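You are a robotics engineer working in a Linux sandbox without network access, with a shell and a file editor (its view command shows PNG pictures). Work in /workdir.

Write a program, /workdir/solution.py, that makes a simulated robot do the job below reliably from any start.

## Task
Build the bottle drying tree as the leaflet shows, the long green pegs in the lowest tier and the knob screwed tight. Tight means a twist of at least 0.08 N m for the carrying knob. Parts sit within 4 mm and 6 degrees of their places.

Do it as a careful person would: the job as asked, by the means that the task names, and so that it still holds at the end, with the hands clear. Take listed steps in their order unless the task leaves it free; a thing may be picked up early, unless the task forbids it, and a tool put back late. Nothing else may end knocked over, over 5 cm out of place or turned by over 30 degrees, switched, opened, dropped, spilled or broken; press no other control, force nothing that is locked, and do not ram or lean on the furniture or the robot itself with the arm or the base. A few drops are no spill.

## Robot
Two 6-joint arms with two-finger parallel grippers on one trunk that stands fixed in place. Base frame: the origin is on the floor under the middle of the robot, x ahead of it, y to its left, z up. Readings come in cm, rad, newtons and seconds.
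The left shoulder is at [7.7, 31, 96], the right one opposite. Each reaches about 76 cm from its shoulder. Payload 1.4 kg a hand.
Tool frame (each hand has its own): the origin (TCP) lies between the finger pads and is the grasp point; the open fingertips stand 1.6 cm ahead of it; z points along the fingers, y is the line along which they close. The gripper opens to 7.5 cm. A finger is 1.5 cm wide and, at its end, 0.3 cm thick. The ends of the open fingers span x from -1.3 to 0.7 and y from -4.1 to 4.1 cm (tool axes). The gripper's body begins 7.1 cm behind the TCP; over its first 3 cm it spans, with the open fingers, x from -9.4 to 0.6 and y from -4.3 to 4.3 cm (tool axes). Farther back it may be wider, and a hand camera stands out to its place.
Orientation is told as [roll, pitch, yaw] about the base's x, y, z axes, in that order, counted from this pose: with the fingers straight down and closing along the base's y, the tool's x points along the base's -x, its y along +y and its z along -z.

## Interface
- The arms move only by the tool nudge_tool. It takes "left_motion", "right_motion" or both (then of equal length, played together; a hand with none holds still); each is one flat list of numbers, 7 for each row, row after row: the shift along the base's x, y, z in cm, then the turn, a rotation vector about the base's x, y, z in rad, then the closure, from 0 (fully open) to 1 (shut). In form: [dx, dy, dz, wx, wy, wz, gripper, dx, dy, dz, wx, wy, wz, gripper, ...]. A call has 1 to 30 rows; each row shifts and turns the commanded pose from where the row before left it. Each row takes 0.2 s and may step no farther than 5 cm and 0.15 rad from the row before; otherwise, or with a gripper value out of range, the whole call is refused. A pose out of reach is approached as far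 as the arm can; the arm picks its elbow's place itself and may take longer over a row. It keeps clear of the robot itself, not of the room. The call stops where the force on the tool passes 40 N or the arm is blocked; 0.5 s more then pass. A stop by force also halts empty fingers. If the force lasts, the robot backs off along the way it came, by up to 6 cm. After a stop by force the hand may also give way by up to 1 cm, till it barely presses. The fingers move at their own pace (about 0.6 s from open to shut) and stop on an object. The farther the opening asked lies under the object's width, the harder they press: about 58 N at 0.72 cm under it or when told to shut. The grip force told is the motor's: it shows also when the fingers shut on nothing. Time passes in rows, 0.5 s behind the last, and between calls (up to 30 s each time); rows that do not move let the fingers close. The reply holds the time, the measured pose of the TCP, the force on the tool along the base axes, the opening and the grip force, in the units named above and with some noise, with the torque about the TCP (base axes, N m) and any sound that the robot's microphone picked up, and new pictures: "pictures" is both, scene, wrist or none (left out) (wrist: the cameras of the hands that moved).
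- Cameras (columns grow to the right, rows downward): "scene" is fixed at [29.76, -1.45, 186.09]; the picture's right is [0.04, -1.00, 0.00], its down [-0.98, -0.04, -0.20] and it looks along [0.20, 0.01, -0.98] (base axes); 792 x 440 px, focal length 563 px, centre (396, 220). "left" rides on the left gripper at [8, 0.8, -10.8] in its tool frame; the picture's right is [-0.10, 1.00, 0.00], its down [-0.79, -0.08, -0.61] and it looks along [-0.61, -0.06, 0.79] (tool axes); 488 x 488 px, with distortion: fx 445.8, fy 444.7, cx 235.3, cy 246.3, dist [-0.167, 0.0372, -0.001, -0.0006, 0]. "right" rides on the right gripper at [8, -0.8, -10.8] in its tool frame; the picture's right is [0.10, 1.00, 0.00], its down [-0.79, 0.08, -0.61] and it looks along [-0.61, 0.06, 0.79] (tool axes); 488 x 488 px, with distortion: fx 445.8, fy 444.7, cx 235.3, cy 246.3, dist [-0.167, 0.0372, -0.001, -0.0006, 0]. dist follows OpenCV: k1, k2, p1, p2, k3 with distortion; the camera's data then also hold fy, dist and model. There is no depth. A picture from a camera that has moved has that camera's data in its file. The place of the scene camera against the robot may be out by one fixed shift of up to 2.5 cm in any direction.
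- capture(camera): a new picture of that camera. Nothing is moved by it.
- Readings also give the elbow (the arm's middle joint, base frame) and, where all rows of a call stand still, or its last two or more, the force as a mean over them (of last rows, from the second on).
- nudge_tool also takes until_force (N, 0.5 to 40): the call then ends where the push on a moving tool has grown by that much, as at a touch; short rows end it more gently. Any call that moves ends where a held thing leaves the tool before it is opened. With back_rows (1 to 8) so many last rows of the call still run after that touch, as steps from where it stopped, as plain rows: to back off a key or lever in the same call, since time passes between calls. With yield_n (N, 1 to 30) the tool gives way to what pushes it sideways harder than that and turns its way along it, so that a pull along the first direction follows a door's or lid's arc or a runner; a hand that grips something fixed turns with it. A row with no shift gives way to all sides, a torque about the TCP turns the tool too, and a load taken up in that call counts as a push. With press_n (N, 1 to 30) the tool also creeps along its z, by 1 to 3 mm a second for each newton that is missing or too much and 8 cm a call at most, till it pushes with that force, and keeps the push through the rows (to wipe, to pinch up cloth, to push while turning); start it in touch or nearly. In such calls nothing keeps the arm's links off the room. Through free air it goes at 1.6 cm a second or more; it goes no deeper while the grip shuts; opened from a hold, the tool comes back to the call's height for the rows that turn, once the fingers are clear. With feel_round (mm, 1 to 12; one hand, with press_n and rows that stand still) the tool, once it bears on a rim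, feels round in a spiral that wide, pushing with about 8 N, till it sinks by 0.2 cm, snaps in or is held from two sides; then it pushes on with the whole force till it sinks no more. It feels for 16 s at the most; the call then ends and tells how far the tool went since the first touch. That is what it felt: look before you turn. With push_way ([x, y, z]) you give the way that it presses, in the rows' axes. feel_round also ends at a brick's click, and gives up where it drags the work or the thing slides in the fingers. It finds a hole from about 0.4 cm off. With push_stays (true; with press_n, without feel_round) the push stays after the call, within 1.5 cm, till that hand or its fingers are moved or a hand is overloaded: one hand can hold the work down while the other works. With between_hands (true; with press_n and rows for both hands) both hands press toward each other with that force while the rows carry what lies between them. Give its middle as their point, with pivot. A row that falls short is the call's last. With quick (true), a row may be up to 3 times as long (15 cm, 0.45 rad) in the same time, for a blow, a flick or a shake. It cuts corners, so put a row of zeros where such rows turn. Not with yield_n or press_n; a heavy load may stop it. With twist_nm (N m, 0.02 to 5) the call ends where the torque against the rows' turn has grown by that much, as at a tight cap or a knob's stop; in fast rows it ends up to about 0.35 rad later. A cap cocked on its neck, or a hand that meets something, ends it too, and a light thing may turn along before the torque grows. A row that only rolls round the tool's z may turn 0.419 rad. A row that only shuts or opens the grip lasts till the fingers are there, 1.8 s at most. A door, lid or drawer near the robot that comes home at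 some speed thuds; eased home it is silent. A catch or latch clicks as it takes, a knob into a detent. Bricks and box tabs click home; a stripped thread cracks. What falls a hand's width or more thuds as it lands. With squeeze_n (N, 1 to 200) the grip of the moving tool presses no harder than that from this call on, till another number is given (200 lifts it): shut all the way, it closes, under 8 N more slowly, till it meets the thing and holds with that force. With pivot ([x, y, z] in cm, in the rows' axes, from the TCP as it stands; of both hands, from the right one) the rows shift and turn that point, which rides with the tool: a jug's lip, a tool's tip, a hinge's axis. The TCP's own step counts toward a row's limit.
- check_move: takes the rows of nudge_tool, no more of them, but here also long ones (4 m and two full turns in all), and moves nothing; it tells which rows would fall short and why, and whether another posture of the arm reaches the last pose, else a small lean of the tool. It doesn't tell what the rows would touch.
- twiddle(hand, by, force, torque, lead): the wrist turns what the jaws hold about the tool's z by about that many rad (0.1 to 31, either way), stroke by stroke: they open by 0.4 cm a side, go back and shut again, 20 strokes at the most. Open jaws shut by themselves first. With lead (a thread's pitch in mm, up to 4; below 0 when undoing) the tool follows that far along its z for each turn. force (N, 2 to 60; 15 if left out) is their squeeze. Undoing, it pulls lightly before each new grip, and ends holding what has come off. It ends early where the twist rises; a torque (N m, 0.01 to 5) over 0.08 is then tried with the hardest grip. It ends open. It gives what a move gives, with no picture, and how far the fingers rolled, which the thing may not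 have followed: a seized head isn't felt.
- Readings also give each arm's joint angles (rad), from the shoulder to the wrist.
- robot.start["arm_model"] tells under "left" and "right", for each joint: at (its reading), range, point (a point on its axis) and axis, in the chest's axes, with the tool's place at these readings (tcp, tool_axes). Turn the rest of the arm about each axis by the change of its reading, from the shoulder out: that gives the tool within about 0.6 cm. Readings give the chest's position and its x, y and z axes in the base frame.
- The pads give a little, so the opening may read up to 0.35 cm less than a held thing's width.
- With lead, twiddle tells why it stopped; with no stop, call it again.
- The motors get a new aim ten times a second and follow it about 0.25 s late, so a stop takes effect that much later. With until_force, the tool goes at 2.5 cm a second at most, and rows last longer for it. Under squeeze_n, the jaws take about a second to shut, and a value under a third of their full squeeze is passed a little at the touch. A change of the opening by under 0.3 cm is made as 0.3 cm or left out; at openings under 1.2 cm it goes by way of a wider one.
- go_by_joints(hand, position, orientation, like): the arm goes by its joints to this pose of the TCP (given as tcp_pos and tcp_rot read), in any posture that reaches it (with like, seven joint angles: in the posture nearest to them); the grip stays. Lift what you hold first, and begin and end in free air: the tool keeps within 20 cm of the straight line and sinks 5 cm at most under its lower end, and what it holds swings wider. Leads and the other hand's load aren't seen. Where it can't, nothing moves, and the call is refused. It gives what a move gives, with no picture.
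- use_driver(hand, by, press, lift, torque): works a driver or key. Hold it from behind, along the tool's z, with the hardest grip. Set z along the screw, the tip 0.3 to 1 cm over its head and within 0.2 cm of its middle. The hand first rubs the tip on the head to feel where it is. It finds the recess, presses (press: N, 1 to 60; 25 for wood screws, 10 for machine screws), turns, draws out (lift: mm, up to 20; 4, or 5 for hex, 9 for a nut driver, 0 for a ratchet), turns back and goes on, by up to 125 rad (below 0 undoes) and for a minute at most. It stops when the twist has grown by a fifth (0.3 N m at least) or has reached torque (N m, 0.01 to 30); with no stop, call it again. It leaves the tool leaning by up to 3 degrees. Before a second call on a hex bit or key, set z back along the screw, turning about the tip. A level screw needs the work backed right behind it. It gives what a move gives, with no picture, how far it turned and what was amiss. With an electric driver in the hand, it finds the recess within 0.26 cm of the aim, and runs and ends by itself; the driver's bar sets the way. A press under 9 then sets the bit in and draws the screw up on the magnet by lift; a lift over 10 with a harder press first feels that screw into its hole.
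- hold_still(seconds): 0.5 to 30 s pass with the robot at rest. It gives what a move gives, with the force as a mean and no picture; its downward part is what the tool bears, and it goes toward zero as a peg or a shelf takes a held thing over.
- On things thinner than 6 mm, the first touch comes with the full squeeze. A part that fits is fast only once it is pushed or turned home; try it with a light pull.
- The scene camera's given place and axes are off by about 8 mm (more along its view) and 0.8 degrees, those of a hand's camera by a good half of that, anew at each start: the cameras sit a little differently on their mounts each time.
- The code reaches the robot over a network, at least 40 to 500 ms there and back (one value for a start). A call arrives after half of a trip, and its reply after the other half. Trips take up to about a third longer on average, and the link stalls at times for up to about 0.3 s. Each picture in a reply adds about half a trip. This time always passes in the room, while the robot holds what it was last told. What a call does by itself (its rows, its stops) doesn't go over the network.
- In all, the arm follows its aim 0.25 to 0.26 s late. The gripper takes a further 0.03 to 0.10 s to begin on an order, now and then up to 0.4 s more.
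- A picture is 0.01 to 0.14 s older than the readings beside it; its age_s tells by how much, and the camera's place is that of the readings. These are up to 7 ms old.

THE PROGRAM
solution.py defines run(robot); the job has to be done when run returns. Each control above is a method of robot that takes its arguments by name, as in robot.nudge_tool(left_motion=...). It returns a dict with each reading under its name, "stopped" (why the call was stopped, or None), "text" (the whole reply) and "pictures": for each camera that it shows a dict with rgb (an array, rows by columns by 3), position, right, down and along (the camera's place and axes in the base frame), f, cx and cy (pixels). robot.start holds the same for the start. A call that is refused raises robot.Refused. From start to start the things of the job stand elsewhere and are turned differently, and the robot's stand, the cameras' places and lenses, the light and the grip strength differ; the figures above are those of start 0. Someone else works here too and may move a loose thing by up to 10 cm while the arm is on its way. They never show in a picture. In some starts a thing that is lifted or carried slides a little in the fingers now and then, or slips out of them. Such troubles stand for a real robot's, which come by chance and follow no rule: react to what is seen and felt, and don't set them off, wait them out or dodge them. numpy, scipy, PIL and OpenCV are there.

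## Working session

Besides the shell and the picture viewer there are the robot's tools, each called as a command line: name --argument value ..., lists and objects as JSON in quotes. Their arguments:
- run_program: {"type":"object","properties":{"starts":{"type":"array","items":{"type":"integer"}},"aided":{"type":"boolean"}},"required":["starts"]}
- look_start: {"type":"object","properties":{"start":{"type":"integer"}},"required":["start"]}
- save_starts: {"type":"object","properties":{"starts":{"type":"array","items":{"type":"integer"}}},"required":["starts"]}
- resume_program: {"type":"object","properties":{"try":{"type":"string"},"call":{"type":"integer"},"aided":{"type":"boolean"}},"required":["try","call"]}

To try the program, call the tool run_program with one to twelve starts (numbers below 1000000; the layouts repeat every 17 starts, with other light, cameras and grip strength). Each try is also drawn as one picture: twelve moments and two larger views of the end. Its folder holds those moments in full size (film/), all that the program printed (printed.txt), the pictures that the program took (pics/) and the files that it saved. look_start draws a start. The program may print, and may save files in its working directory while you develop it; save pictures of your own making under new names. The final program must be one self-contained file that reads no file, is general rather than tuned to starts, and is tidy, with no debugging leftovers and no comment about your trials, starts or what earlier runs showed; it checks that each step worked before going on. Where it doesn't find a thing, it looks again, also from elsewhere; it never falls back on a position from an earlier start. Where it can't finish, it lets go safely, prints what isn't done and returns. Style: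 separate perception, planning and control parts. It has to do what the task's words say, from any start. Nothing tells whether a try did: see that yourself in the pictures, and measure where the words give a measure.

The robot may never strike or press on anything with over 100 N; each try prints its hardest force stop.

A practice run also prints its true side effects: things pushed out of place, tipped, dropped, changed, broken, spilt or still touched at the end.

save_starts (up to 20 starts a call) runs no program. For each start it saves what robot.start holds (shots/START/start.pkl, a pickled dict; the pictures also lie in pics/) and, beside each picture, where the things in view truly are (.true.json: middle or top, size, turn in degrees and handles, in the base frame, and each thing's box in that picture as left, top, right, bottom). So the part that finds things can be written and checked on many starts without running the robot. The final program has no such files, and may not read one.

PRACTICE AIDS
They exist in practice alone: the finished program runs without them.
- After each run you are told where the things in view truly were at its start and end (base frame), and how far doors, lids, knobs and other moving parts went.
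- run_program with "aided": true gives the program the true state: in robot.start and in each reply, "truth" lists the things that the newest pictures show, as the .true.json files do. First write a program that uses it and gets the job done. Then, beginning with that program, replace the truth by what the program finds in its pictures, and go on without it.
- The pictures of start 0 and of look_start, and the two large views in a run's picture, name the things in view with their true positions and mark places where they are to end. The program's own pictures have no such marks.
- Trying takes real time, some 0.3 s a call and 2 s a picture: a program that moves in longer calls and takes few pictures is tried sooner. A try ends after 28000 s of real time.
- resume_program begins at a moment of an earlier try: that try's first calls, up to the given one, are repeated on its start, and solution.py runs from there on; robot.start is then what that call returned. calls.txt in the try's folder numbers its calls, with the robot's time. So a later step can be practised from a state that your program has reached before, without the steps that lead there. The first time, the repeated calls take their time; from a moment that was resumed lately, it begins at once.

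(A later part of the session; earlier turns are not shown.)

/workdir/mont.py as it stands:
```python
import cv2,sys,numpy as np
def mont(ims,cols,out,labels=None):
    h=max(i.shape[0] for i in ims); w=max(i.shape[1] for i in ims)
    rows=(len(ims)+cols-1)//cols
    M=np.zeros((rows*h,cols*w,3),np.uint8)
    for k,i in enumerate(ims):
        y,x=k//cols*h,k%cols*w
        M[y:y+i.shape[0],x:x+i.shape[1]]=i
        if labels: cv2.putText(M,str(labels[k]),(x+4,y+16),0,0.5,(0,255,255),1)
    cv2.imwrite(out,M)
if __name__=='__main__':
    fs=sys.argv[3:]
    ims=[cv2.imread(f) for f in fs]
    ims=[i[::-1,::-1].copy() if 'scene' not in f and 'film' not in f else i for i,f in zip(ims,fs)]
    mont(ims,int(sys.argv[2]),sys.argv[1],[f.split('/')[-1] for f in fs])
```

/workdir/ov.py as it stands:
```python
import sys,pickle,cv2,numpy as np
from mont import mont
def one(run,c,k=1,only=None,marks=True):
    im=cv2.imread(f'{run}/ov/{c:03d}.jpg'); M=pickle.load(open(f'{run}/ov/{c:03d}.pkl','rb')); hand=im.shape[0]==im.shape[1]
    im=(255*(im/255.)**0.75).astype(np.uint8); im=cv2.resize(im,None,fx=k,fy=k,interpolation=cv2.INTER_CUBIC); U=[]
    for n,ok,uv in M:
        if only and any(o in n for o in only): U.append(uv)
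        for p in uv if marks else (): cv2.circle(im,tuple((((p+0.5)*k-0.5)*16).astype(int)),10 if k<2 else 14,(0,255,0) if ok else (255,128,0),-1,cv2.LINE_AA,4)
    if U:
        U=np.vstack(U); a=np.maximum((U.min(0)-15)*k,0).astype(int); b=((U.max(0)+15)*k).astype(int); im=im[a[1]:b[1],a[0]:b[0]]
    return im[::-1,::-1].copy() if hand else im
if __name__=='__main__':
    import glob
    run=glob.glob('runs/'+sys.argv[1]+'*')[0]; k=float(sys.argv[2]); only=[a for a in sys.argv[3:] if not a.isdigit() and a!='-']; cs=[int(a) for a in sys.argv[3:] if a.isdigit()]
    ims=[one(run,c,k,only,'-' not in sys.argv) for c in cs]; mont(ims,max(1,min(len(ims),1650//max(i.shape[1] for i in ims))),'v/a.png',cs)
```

```bash
cd /workdir && for s in 309 322 323; do echo "=== $s"; grep "^FAR\|^TOW\|^TROUBLE\|^BOTTOM\|^BRING\|^MOVE\|^SEATED" runs/036_start$s/log.txt | cut -c1-170 ; done; for s in 330 316; do echo "=== $s"; grep "^FAR\|^TOW\|^TROUBLE" runs/036_start$s/log.txt | cut -c1-170 ; done
```

```text
=== 309
FAR 61 ('top_tier16', array([ 76.22, -16.45,  77.  ])) ('white14', 'right', np.float64(0.10537131826256246), 20)
BOTTOM [ 0.08 -0.13  4.19] 0.5889589444607086
TOW 82 top_tier16 [ 5.89  1.13 -0.  ]
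BOTTOM [1.39 1.26 0.72] 1.7247547461585888
SEATED white14 True rack [ 0.3   0.26  0.62 -0.4  -0.05 -0.  ]
FAR 107 ('top_tier16', array([ 81.13, -15.66,  77.  ])) ('green11', 'right', np.float64(0.13609625883400545), 20)
BOTTOM [0.19 0.85 4.15] 0.5521239201812771
TOW 128 top_tier16 [-8.59 -5.11  0.  ]
BOTTOM [ 0.32 -1.52 -0.21] 1.5443618762280558
SEATED green11 True rack [ 0.24 -0.38  0.3   0.32  0.2   0.  ]
FAR 153 ('top_tier16', array([ 72.94, -20.38,  77.01])) ('white14', 'right', np.float64(0.17772043349652816), 20)
BOTTOM [0.48 1.46 3.62] 1.3184469403732515
TOW 174 top_tier16 None
TROUBLE 175 there is no free way to draw the top tier nearer
BOTTOM [ 0.62 -0.66  0.17] 0.45980271441785764
SEATED white14 True rack [-0.06 -0.2   0.41  0.63 -0.44  0.  ]
FAR 199 ('top_tier16', array([ 72.19, -20.34,  77.01])) ('white14', 'right', np.float64(0.4136769160276557), 20)
BOTTOM [0.7  0.82 4.9 ] 1.0322747806644101
TOW 220 top_tier16 None
TROUBLE 221 there is no free way to draw the top tier nearer
BOTTOM [0.85 1.04 0.39] 1.3532256996014602
SEATED white14 True rack [ 0.31  0.4  -0.71 -0.2   0.21 -0.  ]
FAR 245 ('top_tier16', array([ 72.01, -20.28,  77.  ])) ('white14', 'right', np.float64(0.3613409607614569), 20)
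BOTTOM [0.52 0.68 4.98] 1.1492287432117665
TOW 266 top_tier16 None
TROUBLE 267 there is no free way to draw the top tier nearer
BOTTOM [ 0.88 -0.54 -0.32] 1.2624757373582112
SEATED white14 True rack [ 0.27 -0.08 -0.55  0.47 -0.06  0.  ]
FAR 291 ('top_tier16', array([ 72.08, -20.19,  77.  ])) ('white14', 'right', np.float64(0.43778080359912114), 20)
BOTTOM [0.18 0.9  2.29] 1.0944533663906137
TOW 312 top_tier16 None
TROUBLE 313 there is no free way to draw the top tier nearer
BOTTOM [-0.41 -1.15 -0.45] 1.1125527194410734
SEATED white14 True rack [-0.07 -0.27 -0.61  0.61 -0.21 -0.  ]
FAR 337 ('top_tier16', array([ 71.87, -20.18,  77.  ])) ('green11', 'right', np.float64(0.49803913444734), 15)
BOTTOM [0.45 0.33 5.55] 0.6688548899871458
TOW 358 top_tier16 [-8.52  5.23  0.  ]
BOTTOM [ 0.56 -1.24  5.07] 1.070412156177679
BOTTOM [ 0.39 -1.63  1.47] 1.4030342594795582
SEATED green11 True rack [ 0.21 -0.3   0.84  0.02  0.18 -0.  ]
=== 322
FAR 68 ('tier17', array([76.43, 28.96, 76.57])) ('white14', 'left', np.float64(0.08606571768491122), 10)
BOTTOM [-0.23  0.44  4.48] 0.39700696801611063
TOW 89 tier17 [ 4.   -0.06 -0.  ]
BOTTOM [0.03 0.67 0.66] 0.5659150669465645
SEATED white14 True rack [-0.01  0.16  0.32  0.04 -0.18 -0.  ]
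FAR 114 ('tier17', array([80.31, 28.85, 76.58])) ('green10', 'left', np.float64(0.11451144473540054), 20)
BOTTOM [-1.12 -0.92  5.14] 1.3052544006932922
TOW 135 tier17 [-10.     0.11   0.  ]
BOTTOM [-2.66  4.26 17.18] 4.957109282222643
BOTTOM [-3.88  7.19 16.75] 7.538843564805983
TROUBLE 154 the green sticks in the mouth of its seat
BOTTOM [-1.46  3.36 14.2 ] 3.71559367783745
BOTTOM [-2.91  5.54 13.84] 5.840263281147698
SEATED green10 False rack [0.   0.   6.92 0.   0.   0.  ]
BOTTOM [-0.47 -0.26  0.38] 0.45555996807852894
SEATED green10 True rack [ 0.18 -0.05  0.37  0.    0.63 -0.  ]
=== 323
FAR 64 ('top_tier16', array([ 80.23, -37.26,  77.08])) ('green5', 'right', np.float64(0.47058096730036136), 40)
BOTTOM [-0.05  0.01  3.26] 0.21469424943220705
TOW 85 top_tier16 [ 3.98 -0.39 -0.  ]
BOTTOM [-0.45  1.15  0.81] 1.402934924211472
SEATED green5 True rack [ 0.07  0.25 -0.73  0.65 -0.2  -0.  ]
FAR 110 ('top_tier16', array([ 83.31, -37.49,  77.07])) ('green5', 'right', np.float64(0.6561637720875715), 40)
BOTTOM [1.05 0.   5.06] 0.9374439579448395
TOW 131 top_tier16 [-9.95  0.97  0.  ]
BOTTOM [0.88 1.33 0.5 ] 1.5634330640350413
SEATED green5 True rack [ 0.08  0.42 -0.3  -0.17  0.12  0.  ]
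FAR 156 ('top_tier16', array([ 73.31, -36.66,  77.07])) None
BRING tier (np.float64(0.26), 'tier17', 'left', 45)
BOTTOM [ 0.94 -0.39  0.26] 0.9985372895672329
SEATED tier17 True dish [ 0.06 -0.19  0.41 -0.14  0.14 -0.04]
MOVE 0.0 [-3.62  3.36  0.  ] right 0.054148297111149095
FAR 195 ('top_tier16', array([ 73.34, -36.62,  77.07])) None
BRING green (np.float64(0.34), 'green12', 'left', 20)
BOTTOM [-1.78  0.58 -0.76] 1.6961164728763012
SEATED green12 True tier [-0.02  0.3   0.71  1.4   0.25 -0.01]
FAR 222 ('top_tier16', array([ 73.35, -36.59,  77.07])) None
BRING green (np.float64(0.42), 'green7', 'right', 20)
BOTTOM [-0.19  0.94  0.28] 1.1946044239342204
SEATED green7 True tier [-0.09  0.4  -0.41  1.7   0.8  -0.01]
=== 330
FAR 65 ('top_tier15', array([ 82.05, -36.06,  76.96])) ('white14', 'right', np.float64(0.12791377710752716), 30)
TOW 86 top_tier15 [ 3.99 -0.32 -0.  ]
FAR 111 ('top_tier15', array([ 85.65, -36.05,  77.  ])) ('green9', 'right', np.float64(0.21162362410548763), 30)
TOW 132 top_tier15 [-9.97  0.76  0.  ]
FAR 157 ('top_tier15', array([ 74.67, -34.7 ,  77.  ])) ('white13', 'right', np.float64(0.12046911661197074), 10)
TOW 178 top_tier15 [-3.99  0.28  0.  ]
=== 316
FAR 69 ('tier15', array([69.29, 11.86, 76.71])) ('green5', 'left', np.float64(0.16185022430214585), 20)
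TOW 90 tier15 [ 3.84 -1.11 -0.  ]
FAR 115 ('tier15', array([72.34, 10.58, 76.7 ])) ('white6', 'left', np.float64(0.10698978296738404), 20)
TOW 136 tier15 [-9.6  2.8  0. ]
FAR 162 ('tier16', array([72.11, 29.63, 76.72])) ('white6', 'left', np.float64(0.08056834924120088), 20)
TOW 183 tier16 [-10.     0.04   0.  ]
```

```bash
cd /workdir && diff -u old/src8/i_job.py src/i_job.py; diff -u old/src8/g_planning2.py src/g_planning2.py; diff -u old/src8/g_planning.py src/g_planning.py
```

```text
--- old/src8/i_job.py	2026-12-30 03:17:15.818649352 +0000
+++ src/i_job.py	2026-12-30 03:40:44.051175338 +0000
@@ -198,10 +198,11 @@
             self.jolt(base, 0.2, 0.015)
         raise Trouble(f"the {part.kind} doesn't go in")
 
-    def sink(self, hand, part, base, seat):
-        """Takes a started part down its seat, the knob onto its thread. Tells how high it still stands."""
+    def sink(self, hand, part, base, seat, pushes):
+        """Takes a started part down its seat, the knob onto its thread, aiming so far beyond the seat in each push.
+        Tells how high it still stands."""
         arm, helper, depth, is_knob = hand.arm, self.other(hand), FITTINGS[part.kind].depth, part.kind == "knob"
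-        for beyond in (0.2, 0.5):
+        for beyond in pushes:
             if is_knob:
                 pivot = part.pose()[:3, 3]
                 angle = self.plan.free_turn(arm, pivot, arm.pose(), [part])
@@ -221,18 +222,22 @@
             raise Trouble(f"the {part.kind} sticks in the mouth of its seat", base)
         return height
 
-    def insert(self, hand, part, base, seat):
-        """Carries the held part to its seat, puts it in, and looks whether it sits there."""
-        helper, mouth = self.other(hand), seat @ shift(EZ * FITTINGS[part.kind].depth)
+    def put_in(self, hand, part, base, seat, pushes=(0.2, 0.5)):
+        """Carries the held part to its seat and puts it in, or backs out again. Tells how high it still stands."""
+        mouth = seat @ shift(EZ * FITTINGS[part.kind].depth)
         hover = base.pose() @ mouth @ shift(EZ * HOVER) @ inv(part.local)
         self.go(hand, hand.arm.solve(hover))
         try:
             self.enter(hand, part, base, mouth)
-            height = self.sink(hand, part, base, seat)
+            return self.sink(hand, part, base, seat, pushes)
         except Trouble:
             out = (base.pose() @ mouth)[:3, 2]
             hand.glide(shift(out * np.dot(out, gap(hover, hand.arm.pose())[:3])) @ hand.arm.pose(), 0.7, free=False)
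             raise
+
+    def insert(self, hand, part, base, seat):
+        """Puts the held part into its seat, lets go, and looks whether it sits there."""
+        helper, height = self.other(hand), self.put_in(hand, part, base, seat)
         hand.open_to(hand.grips.opening)
         drop = 0.0 if part.kind == "knob" else height / 2
         spread = spread_of(0.04, 0.15 + abs(drop), 0.02 + 0.06 * abs(drop), 0.03 * ("tier" in part.kind))
@@ -245,6 +250,24 @@
         _log("SEATED", _name(part), part not in self.doubted, base.kind, part.misfit() * [10, 10, 10, 57, 57, 57])
         self.park(helper, hand)
 
+    def tow(self, hand, peg, tier):
+        """Draws a tier that is out of reach nearer, by the held peg in one of its sockets."""
+        arm, seat = hand.arm, self.plan.seating(peg, hand.grips, tier, PEG_SEATS)
+        if seat is None:
+            raise Trouble(f"the {tier.kind} is out of reach")
+        self.put_in(hand, peg, tier, seat, pushes=(-0.3,))
+        self.park(self.other(hand))
+        out = (tier.pose() @ seat)[:3, 2] * (SOCKET_DEPTH + HOVER)
+        way = self.plan.tow_way(arm, tier, out)
+        _log("TOW", DEV["calls"], _name(tier), way)
+        if way is not None:
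+            hand.glide(shift(way) @ arm.pose(), 0.6, free=False)
+            tier.local = shift(way) @ tier.local
+        hand.glide(shift(out) @ arm.pose(), 0.5, free=False)
+        self.jolt(tier, 0.8, 0.15)
+        if way is None:
+            raise Trouble(f"there is no free way to draw the {tier.kind} nearer")
+
     # ----- moving the tree, and screwing -----
 
     def move_tree(self, angle, drift):
@@ -322,7 +345,7 @@
 # The job
 # =============================================================================
 
-MOST_STEPS, MOST_SETBACKS = 90, 8
+MOST_STEPS, MOST_SETBACKS, MOST_FAR_FETCHES = 90, 8, 8
 MOST_SHIFT, MOST_TILT = 0.4, np.radians(6)
 SEARCH_PLACES = [(x, y) for y in (-42.0, -15.0, 15.0, 42.0) for x in (42.0, 66.0)]
 NAMES = {"green": "long green peg", "white": "short white peg"}
@@ -332,7 +355,8 @@
     def __init__(self, robot):
         super().__init__(robot)
         self.sought, self.searched_from = set(), {side: [] for side in SIDES}
-        self.calibrated, self.homings, self.tight, self.done = False, 0, False, False
+        self.calibrated, self.tight, self.done = False, False, False
+        self.homings, self.far_fetches = 0, 0
 
     # ----- knowing where everything is -----
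 
@@ -424,6 +448,20 @@
                 return self.insert(hand, part, base, seat)
         self.set_down(hand, part)
 
+    def draw_near(self):
+        """Fetches a tier that stands far off, or else tows it. Tells whether there was such a thing to do."""
+        plan, tier = self.plan, self.plan.far_tier()
+        grasp = tier and (plan.fetching(plan.picks([tier], anyhow=True)) or plan.towing(tier))
+        _log("FAR", DEV["calls"], tier and (_name(tier), tier.middle()), grasp and (_name(grasp.part), grasp.arm.side, grasp.cost, round(np.degrees(np.arccos(-grasp.tool[2, 2])))))
+        if grasp is None or self.far_fetches == MOST_FAR_FETCHES:
+            return False
+        self.far_fetches += 1
+        if grasp.part is tier:
+            self.deliver(self.pick(grasp))
+        else:
+            self.tow(self.pick(grasp), grasp.part, tier)
+        return True
+
     def clear_up(self):
         """Takes up a stray part, or turns the tree to get at one. Tells whether either could be done."""
         world, grasp = self.world, self.plan.salvage()
@@ -480,6 +518,8 @@
         elif world.tiers() and self.homings < 3 and np.linalg.norm(plan.way_home()) > 3.5:
             self.homings += 1
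             self.move_tree(0.0, plan.way_home())
+        elif self.draw_near():
+            return
         elif plan.wanted():
             self.bring(*plan.wanted())
         elif not self.tight:
--- old/src8/g_planning2.py	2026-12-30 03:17:15.818779282 +0000
+++ src/g_planning2.py	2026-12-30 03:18:46.835880493 +0000
@@ -5,7 +5,7 @@
 # =============================================================================
 
 TURN_COUNT, STAND_OFF, HOVER, LIFT, EASY = 36, 8.0, 3.0, 4.0, 1.3
-WORKPLACE, LONGEST_STROKE = np.array([49.0, 0.0]), np.radians(75)
+WORKPLACE, FAR_OFF, LONGEST_STROKE = np.array([49.0, 0.0]), 74.0, np.radians(75)
 
 
 class Grips:
@@ -209,6 +209,36 @@
         grasps.append(wanted and self.transfer([pick for pick in picks if pick.part.kind == wanted[0]], *wanted[1:]))
         return cheapest(grasps) or self.fetching(picks)
 
+    def far_tier(self):
+        """A tier that stands too far off for either hand to take it by its column, or None."""
+        world = self.world
+        roots = np.array([carry(arm.base(), arm.chain.root) for arm in world.arms.values()])
+        return next((part for part in world.on(world.table) if "tier" in part.kind and part not in world.strays()
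+                     and np.linalg.norm((part.middle() - roots)[:, :2], axis=1).min() > FAR_OFF), None)
+
+    def _tow_ways(self, arm, tier):
+        """The free shifts of a tier toward the arm, the best first."""
+        balls, others = tier.solids().balls(), self.world.solids([tier, self.world.held_by(arm)])
+        inwards = turns(2, np.radians([0, 20, -20, 40, -40])) @ unit((arm.chain.root - tier.middle()) * [1, 1, 0])
+        ways = np.vstack([length * inwards for length in (10.0, 7.0, 4.0)])
+        steps = np.linspace(0, ways, 6)[1:, :, None]
+        return ways[others.clearance(balls[:, :3] + steps, balls[:, 3]).min((0, 2)) > 1.0]
+
+    def towing(self, tier):
+        """The grasp with which a peg from the racks is best held into a socket of the tier to tow it; or None."""
+        pegs = [peg for rack in self.world.of_kind("rack") for peg in self.world.seated_on(rack)]
+        picks = self.picks(pegs) + self.picks(pegs, anyhow=True)
+        return self.transfer([pick for pick in picks if len(self._tow_ways(pick.arm, tier))], tier, PEG_SEATS)
+
+    def tow_way(self, arm, tier, out):
+        """The shift by which the arm best tows the tier from where it is, to draw its peg out then; or None."""
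+        room = Room(self.world, arm, arm.opening, [tier], loaded=False)
+        for way in self._tow_ways(arm, tier):
+            tools = poses(np.eye(3), np.r_[np.linspace(0, way, 6)[1:], [way + out]]) @ arm.pose()
+            if np.isfinite(room.costs(tools[None], 0.0)).all():
+                return way
+        return None
+
     # ----- moving the tree -----
 
     def way_home(self):
--- old/src8/g_planning.py	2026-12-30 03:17:15.818795122 +0000
+++ src/g_planning.py	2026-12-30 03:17:59.606405262 +0000
@@ -130,7 +130,7 @@
 
 def watching_post(world, arm, marks, other_eye):
     """A posture from which the hand's camera sees the marks well, across the other eye's line of sight; or None."""
-    postures, costs, eyes = viewpoints(world, arm, marks, (23.0, 28.0, 34.0, 42.0), (10, 20, 30, 40, 50, 65),
+    postures, costs, eyes = viewpoints(world, arm, marks, (23.0, 28.0, 34.0, 42.0, 54.0), (10, 20, 30, 40, 50, 65),
                                        (0.0, -0.6, 0.6, -1.2, 1.2))
     costs = costs + 0.06 * np.linalg.norm(eyes, axis=1) + 0.1 * np.abs(postures - arm.posture()).sum(1)
     costs += 1.5 * (unit(eyes) @ unit(other_eye - marks.mean(0))) ** 2
```

```bash
cd /workdir && awk '/^TOW 135/,/SEATED green10 True/' runs/036_start322/log.txt | grep -v "rack[0-9] *ok.*sh1.00\|dish0\|knob\|tier1[56]" | cut -c1-130 | head -70
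```

```text
TOW 135 tier17 [-10.     0.11   0.  ]
== CHECKPOINT 137 step t=419.8 cpu=24
   c139 rack1        ok  sh0.96 q0.97 t1.00 s1.1 mm[ 0.1 -0.1 -2. ] deg[ 0. -0. -0.]
   c139 rack8        ok  sh0.95 q0.92 t0.89 s0.2 mm[-0.3 -0.1  0.2] deg[0.  0.3 0.2]
   c139 tier17       ok  sh1.00 q0.80 t1.00 s2.2 mm[-10.8   2.   -2.1] deg[-0.  -3.  -2.3]
   c143 rack8        ok  sh0.84 q0.84 t1.00 s2.8 mm[0.1 1.5 0.9] deg[-0.6  0.4  0.1]
   c144 rack8        BAD sh0.13 q1.00 t1.00 s0.6 mm[1.  0.4 0.6] deg[-0.1  0.1  0. ]
   c144 green10      ok  sh0.33 q0.90 t1.00 s0.8 mm[0.2 1.1 0. ] deg[-0.3 -0.2 -0.7]
   c144 green10      ok  sh0.64 q0.95 t1.00 s1.3 mm[0.2 0.9 2.1] deg[-0.5  0.2  0.2]
seen [ 0.55 -2.32 27.76]
rehearsed [-0.08  0.71 -0.15]
   c147 rack8        ok  sh0.84 q0.85 t1.00 s1.8 mm[-0.4  0.4 -0. ] deg[-0.1 -0.   0.1]
   c147 green10      ok  sh0.33 q0.79 t1.00 s1.3 mm[-0.5  0.6 -0. ] deg[0.1 0.1 0.3]
rehearsed [-1.01  0.41 -0.37]
ENTER green10 0 [-0.15  0.55 -4.89]
   c151 rack8        ok  sh0.83 q0.85 t1.00 s0.6 mm[-0.3 -0.2 -0.2] deg[-0.1 -0.   0.1]
   c151 green10      ok  sh0.52 q0.92 t1.00 s0.5 mm[-0.1 -0.2  0.9] deg[0.1 0.1 0.6]
BOTTOM [-2.66  4.26 17.18] 4.957109282222643
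   c153 rack8        ok  sh0.83 q0.89 t1.00 s0.5 mm[-0.2 -0.1  0.1] deg[-0.  -0.1  0. ]
   c153 green10      ok  sh0.52 q0.93 t1.00 s0.2 mm[ 0.  -0.1  1.3] deg[-0.3 -0.2  0.2]
BOTTOM [-3.88  7.19 16.75] 7.538843564805983
TROUBLE 154 the green sticks in the mouth of its seat
== CHECKPOINT 154 trouble t=462.5 cpu=25
   c159 rack1        ok  sh0.96 q0.95 t1.00 s0.8 mm[ 0.1 -0.1 -1.6] deg[ 0.  0. -0.]
   c159 rack8        ok  sh0.95 q0.90 t0.97 s0.8 mm[-0.6 -0.2  0.3] deg[0.  0.1 0.1]
   c159 tier17       ok  sh1.00 q0.79 t1.00 s0.1 mm[-0.3  0.2  0.1] deg[ 0.  -0.3 -0.2]
   c162 rack8        ok  sh0.85 q0.79 t0.99 s1.4 mm[-0.8  1.4  0.1] deg[-0.2 -0.1 -0.1]
   view rack8 1.57
INSPECTED 162 rack8 needed 0 misses 0 [41.54 36.45 76.98] [-0. -0.  1.]
   c168 rack8        ok  sh0.85 q0.87 t1.00 s1.4 mm[0.4 1.3 0.8] deg[-0.2 -0.   0.1]
   c169 rack8        BAD sh0.12 q1.00 t1.00 s0.7 mm[ 1.3 -0.1  0.2] deg[-0.   0.1  0.1]
   c169 green10      ok  sh0.63 q0.91 t0.94 s0.9 mm[ 1.   2.5 -0.7] deg[-0.  0.  0.]
   c169 green10      ok  sh0.61 q0.92 t1.00 s2.6 mm[-1.   2.5  1. ] deg[-0.3 -0.2 -0.4]
seen [ 1.62  0.27 29.71]
rehearsed [-0.72  0.21  0.13]
   c172 rack8        ok  sh0.84 q0.89 t1.00 s0.4 mm[-0.1  0.1 -0.1] deg[-0. -0.  0.]
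   c172 green10      ok  sh0.32 q0.79 t0.93 s0.9 mm[-0.2  0.4 -0.2] deg[0.3 0.1 0.4]
rehearsed [ 0.83 -0.8  -1.38]
ENTER green10 0 [ 1.    1.17 -4.96]
   c176 rack8        ok  sh0.84 q0.87 t1.00 s0.3 mm[-0.4 -0.2 -0.2] deg[-0.  -0.1  0. ]
   c176 green10      ok  sh0.47 q0.97 t1.00 s0.4 mm[0.2 0.1 0.6] deg[0.2 0.1 0.7]
BOTTOM [-1.46  3.36 14.2 ] 3.71559367783745
   c178 rack8        ok  sh0.83 q0.85 t1.00 s0.1 mm[-0.1 -0.1 -0.2] deg[ 0. -0.  0.]
   c178 green10      ok  sh0.45 q0.93 t1.00 s0.2 mm[-0.1 -0.2  1.3] deg[-0.3 -0.2  0.1]
BOTTOM [-2.91  5.54 13.84] 5.840263281147698
   c182 rack8        ok  sh0.84 q0.87 t1.00 s0.3 mm[-0.1  0.2 -0.1] deg[ 0.  -0.1 -0. ]
   c182 green10      BAD sh0.47 q0.31 t0.00 s3.0 mm[ 1.3 -1.6 -0.1] deg[ 0.3  0.4 -6. ]
   c183 rack8        BAD sh0.12 q0.93 t0.90 s3.1 mm[ 2.9 -0.7  0.2] deg[0.1 0.3 0.1]
   c183 green10      BAD sh0.84 q0.08 t0.00 s0.1 mm[ 0.1  1.4 -0.9] deg[-0.4 -0.2 -0.4]
SEATED green10 False rack [0.   0.   6.92 0.   0.   0.  ]
== CHECKPOINT 186 step t=548.2 cpu=27
   c187 rack1        ok  sh0.96 q0.97 t1.00 s1.0 mm[ 0.1 -0.  -1.6] deg[ 0. -0. -0.]
   c187 rack8        ok  sh0.95 q0.91 t0.99 s1.6 mm[-0.9 -0.2  0.1] deg[0.  0.1 0. ]
   c187 tier17       ok  sh1.00 q0.80 t1.00 s0.1 mm[-0.   0.1  0.1] deg[ 0.  -0.1 -0.1]
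   c189 rack8        ok  sh0.35 q0.97 t1.00 s3.1 mm[ 0.7 -1.3 -1.9] deg[ 0.2  0.2 -0.1]
   c189 tier17       ok  sh0.80 q0.84 t1.00 s6.7 mm[ 0.5 -0.5  0.7] deg[-0.1 -1.8  1.4]
   c189 green10      BAD sh0.83 q0.21 t0.00 s0.1 mm[ 0.1 -1.1  0.8] deg[0.6 0.1 0.2]
   view green10 None
   c191 rack1        ok  sh0.51 q0.88 t0.94 s0.7 mm[-0.6 -0.6 -0.2] deg[-0.  -0.   0.1]
   c191 rack8        ok  sh0.88 q0.96 t0.84 s4.4 mm[-0.1  0.9  0.4] deg[-0.1  0.1  0. ]
   c191 tier17       ok  sh0.73 q0.74 t1.00 s1.5 mm[-0.2  0.5  0.2] deg[-0.3 -0.4  0.1]
   c191 green10      BAD sh0.70 q0.32 t0.00 s0.2 mm[ 0.6  0.7 -0.1] deg[0.3 0.  1.3]
   view green10 None
   c193 rack8        ok  sh0.46 q0.98 t0.87 s1.4 mm[0.  0.8 0. ] deg[-0.1  0.  -0.1]
   c193 green10      BAD sh0.82 q0.06 t0.00 s0.0 mm[-1.   0.9 -0.6] deg[-0.1 -0.   0. ]
   view green10 None
INSPECTED 193 green10 needed 1 misses 3 [43.68 41.13 81.77] [-0. -0.  1.]
LOSE 193 green10 [43.68 41.15 75.27]
   c195 rack8        ok  sh0.76 q0.98 t1.00 s2.6 mm[ 0.3  0.5 -1.1] deg[-0.   0.  -0.1]
   c198 rack1        ok  sh0.45 q1.00 t1.00 s0.4 mm[-0.2  0.2  0.1] deg[-0.1  0.  -0. ]
```

```bash
cd /workdir && python3 ov.py 036_start322 1 147 151 153 176 178 182 183 189 191
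```

```text
(no output)
```

View /workdir/v/a.png

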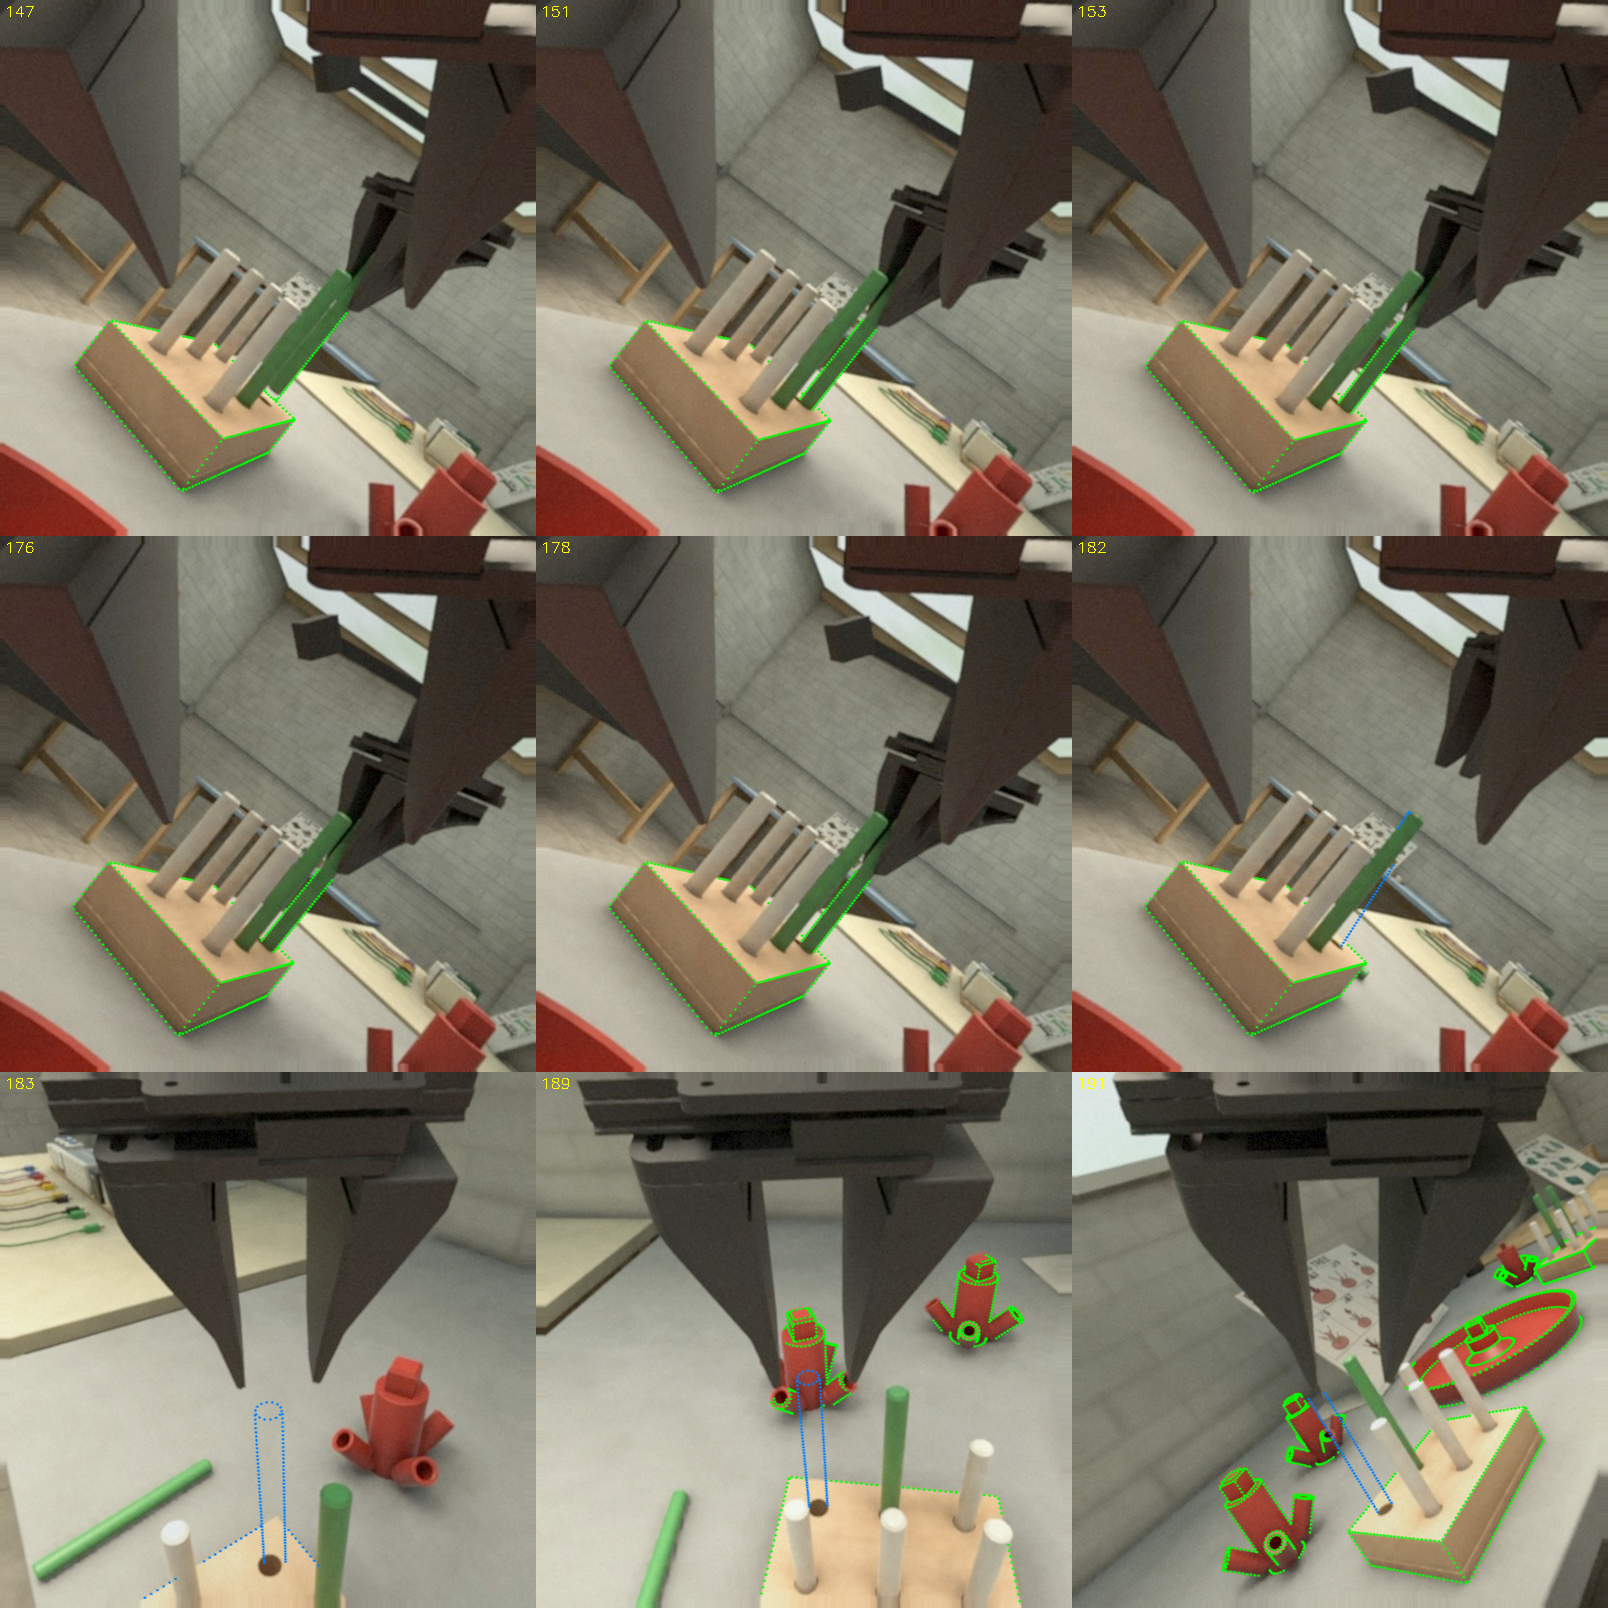

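```bash
cd /workdir && python3 - <<'E'
import glob,re,numpy as np
last=[]; allside=[]
for f in sorted(glob.glob('runs/0[23]*/log.txt')):
    if f<'runs/022': continue
    seq=[]
    for l in open(f):
        if l.startswith('BOTTOM'):
            v=[float(x) for x in re.findall(r'-?\d+\.?\d*(?:e-?\d+)?',l)]
            seq.append((round(v[2],1),round(v[3],1)))
        elif seq and l.split()[0] in('SEATED','TROUBLE','TOW'):
            knob='knob' in l
            if not knob and l.startswith('SEATED'): allside.append(seq[-1][1])
            if not knob and not l.startswith('TOW') and (seq[-1][0]>2.5 or seq[-1][1]>3.5 or 'False' in l): print(f[5:-8],seq,l.strip()[:90])
            seq=[]
print(len(allside),np.percentile(allside,[50,90,99,100]))
E
```

```text
023_start107 [(11.6, 2.2), (10.9, 2.8)] SEATED white2 True top tier [-0.07  0.03 -0.54  0.91  1.41 -0.01]
024_start203 [(5.2, 17.0)] TROUBLE 123 the green has missed its seat
025_start203 [(13.7, 1.6), (14.1, 1.8)] SEATED white7 True tier [ 0.04 -0.1   0.43  0.93  1.11 -0.  ]
026_start206 [(0.6, 4.3)] SEATED green12 True tier [-0.13  0.22  0.55  1.8  -0.31  0.01]
026_start206 [(7.8, 2.5), (-2.2, 4.2)] SEATED green4 True tier [-0.08  0.01  0.35  1.69  0.43 -0.01]
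028_start207 [(21.0, 17.8)] TROUBLE 249 the green has missed its seat
028_start208 [(8.1, 2.0), (8.7, 2.4)] SEATED white11 True top tier [ 0.1  -0.01  0.64 -0.84  1.52 -0.01]
028_start212 [(20.2, 2.6), (20.9, 2.9)] SEATED green11 True tier [-0.29 -0.54  3.54  2.9   6.06 -0.14]
028_start212 [(1.4, 4.3)] SEATED green9 True tier [-0.29 -0.04  1.34 -1.23  1.13  0.  ]
029_start214 [(4.9, 16.5)] TROUBLE 271 the white has missed its seat
029_start214 [(9.9, 15.5)] TROUBLE 461 the white has missed its seat
029_start217 [(7.5, 13.4)] TROUBLE 119 the green has missed its seat
029_start221 [(-2.5, 5.4)] SEATED white6 True tier [ 0.02 -0.04 -0.91 -1.27 -0.31  0.  ]
035_start308 [(3.8, 1.0), (4.0, 8.4)] TROUBLE 87 the white has missed its seat
036_start322 [(17.2, 5.0), (16.8, 7.5)] TROUBLE 154 the green sticks in the mouth of its seat
036_start322 [(14.2, 3.7), (13.8, 5.8)] SEATED green10 False rack [0.   0.   6.92 0.   0.   0.  ]
436 [0.7  1.7  3.92 5.8 ]
```

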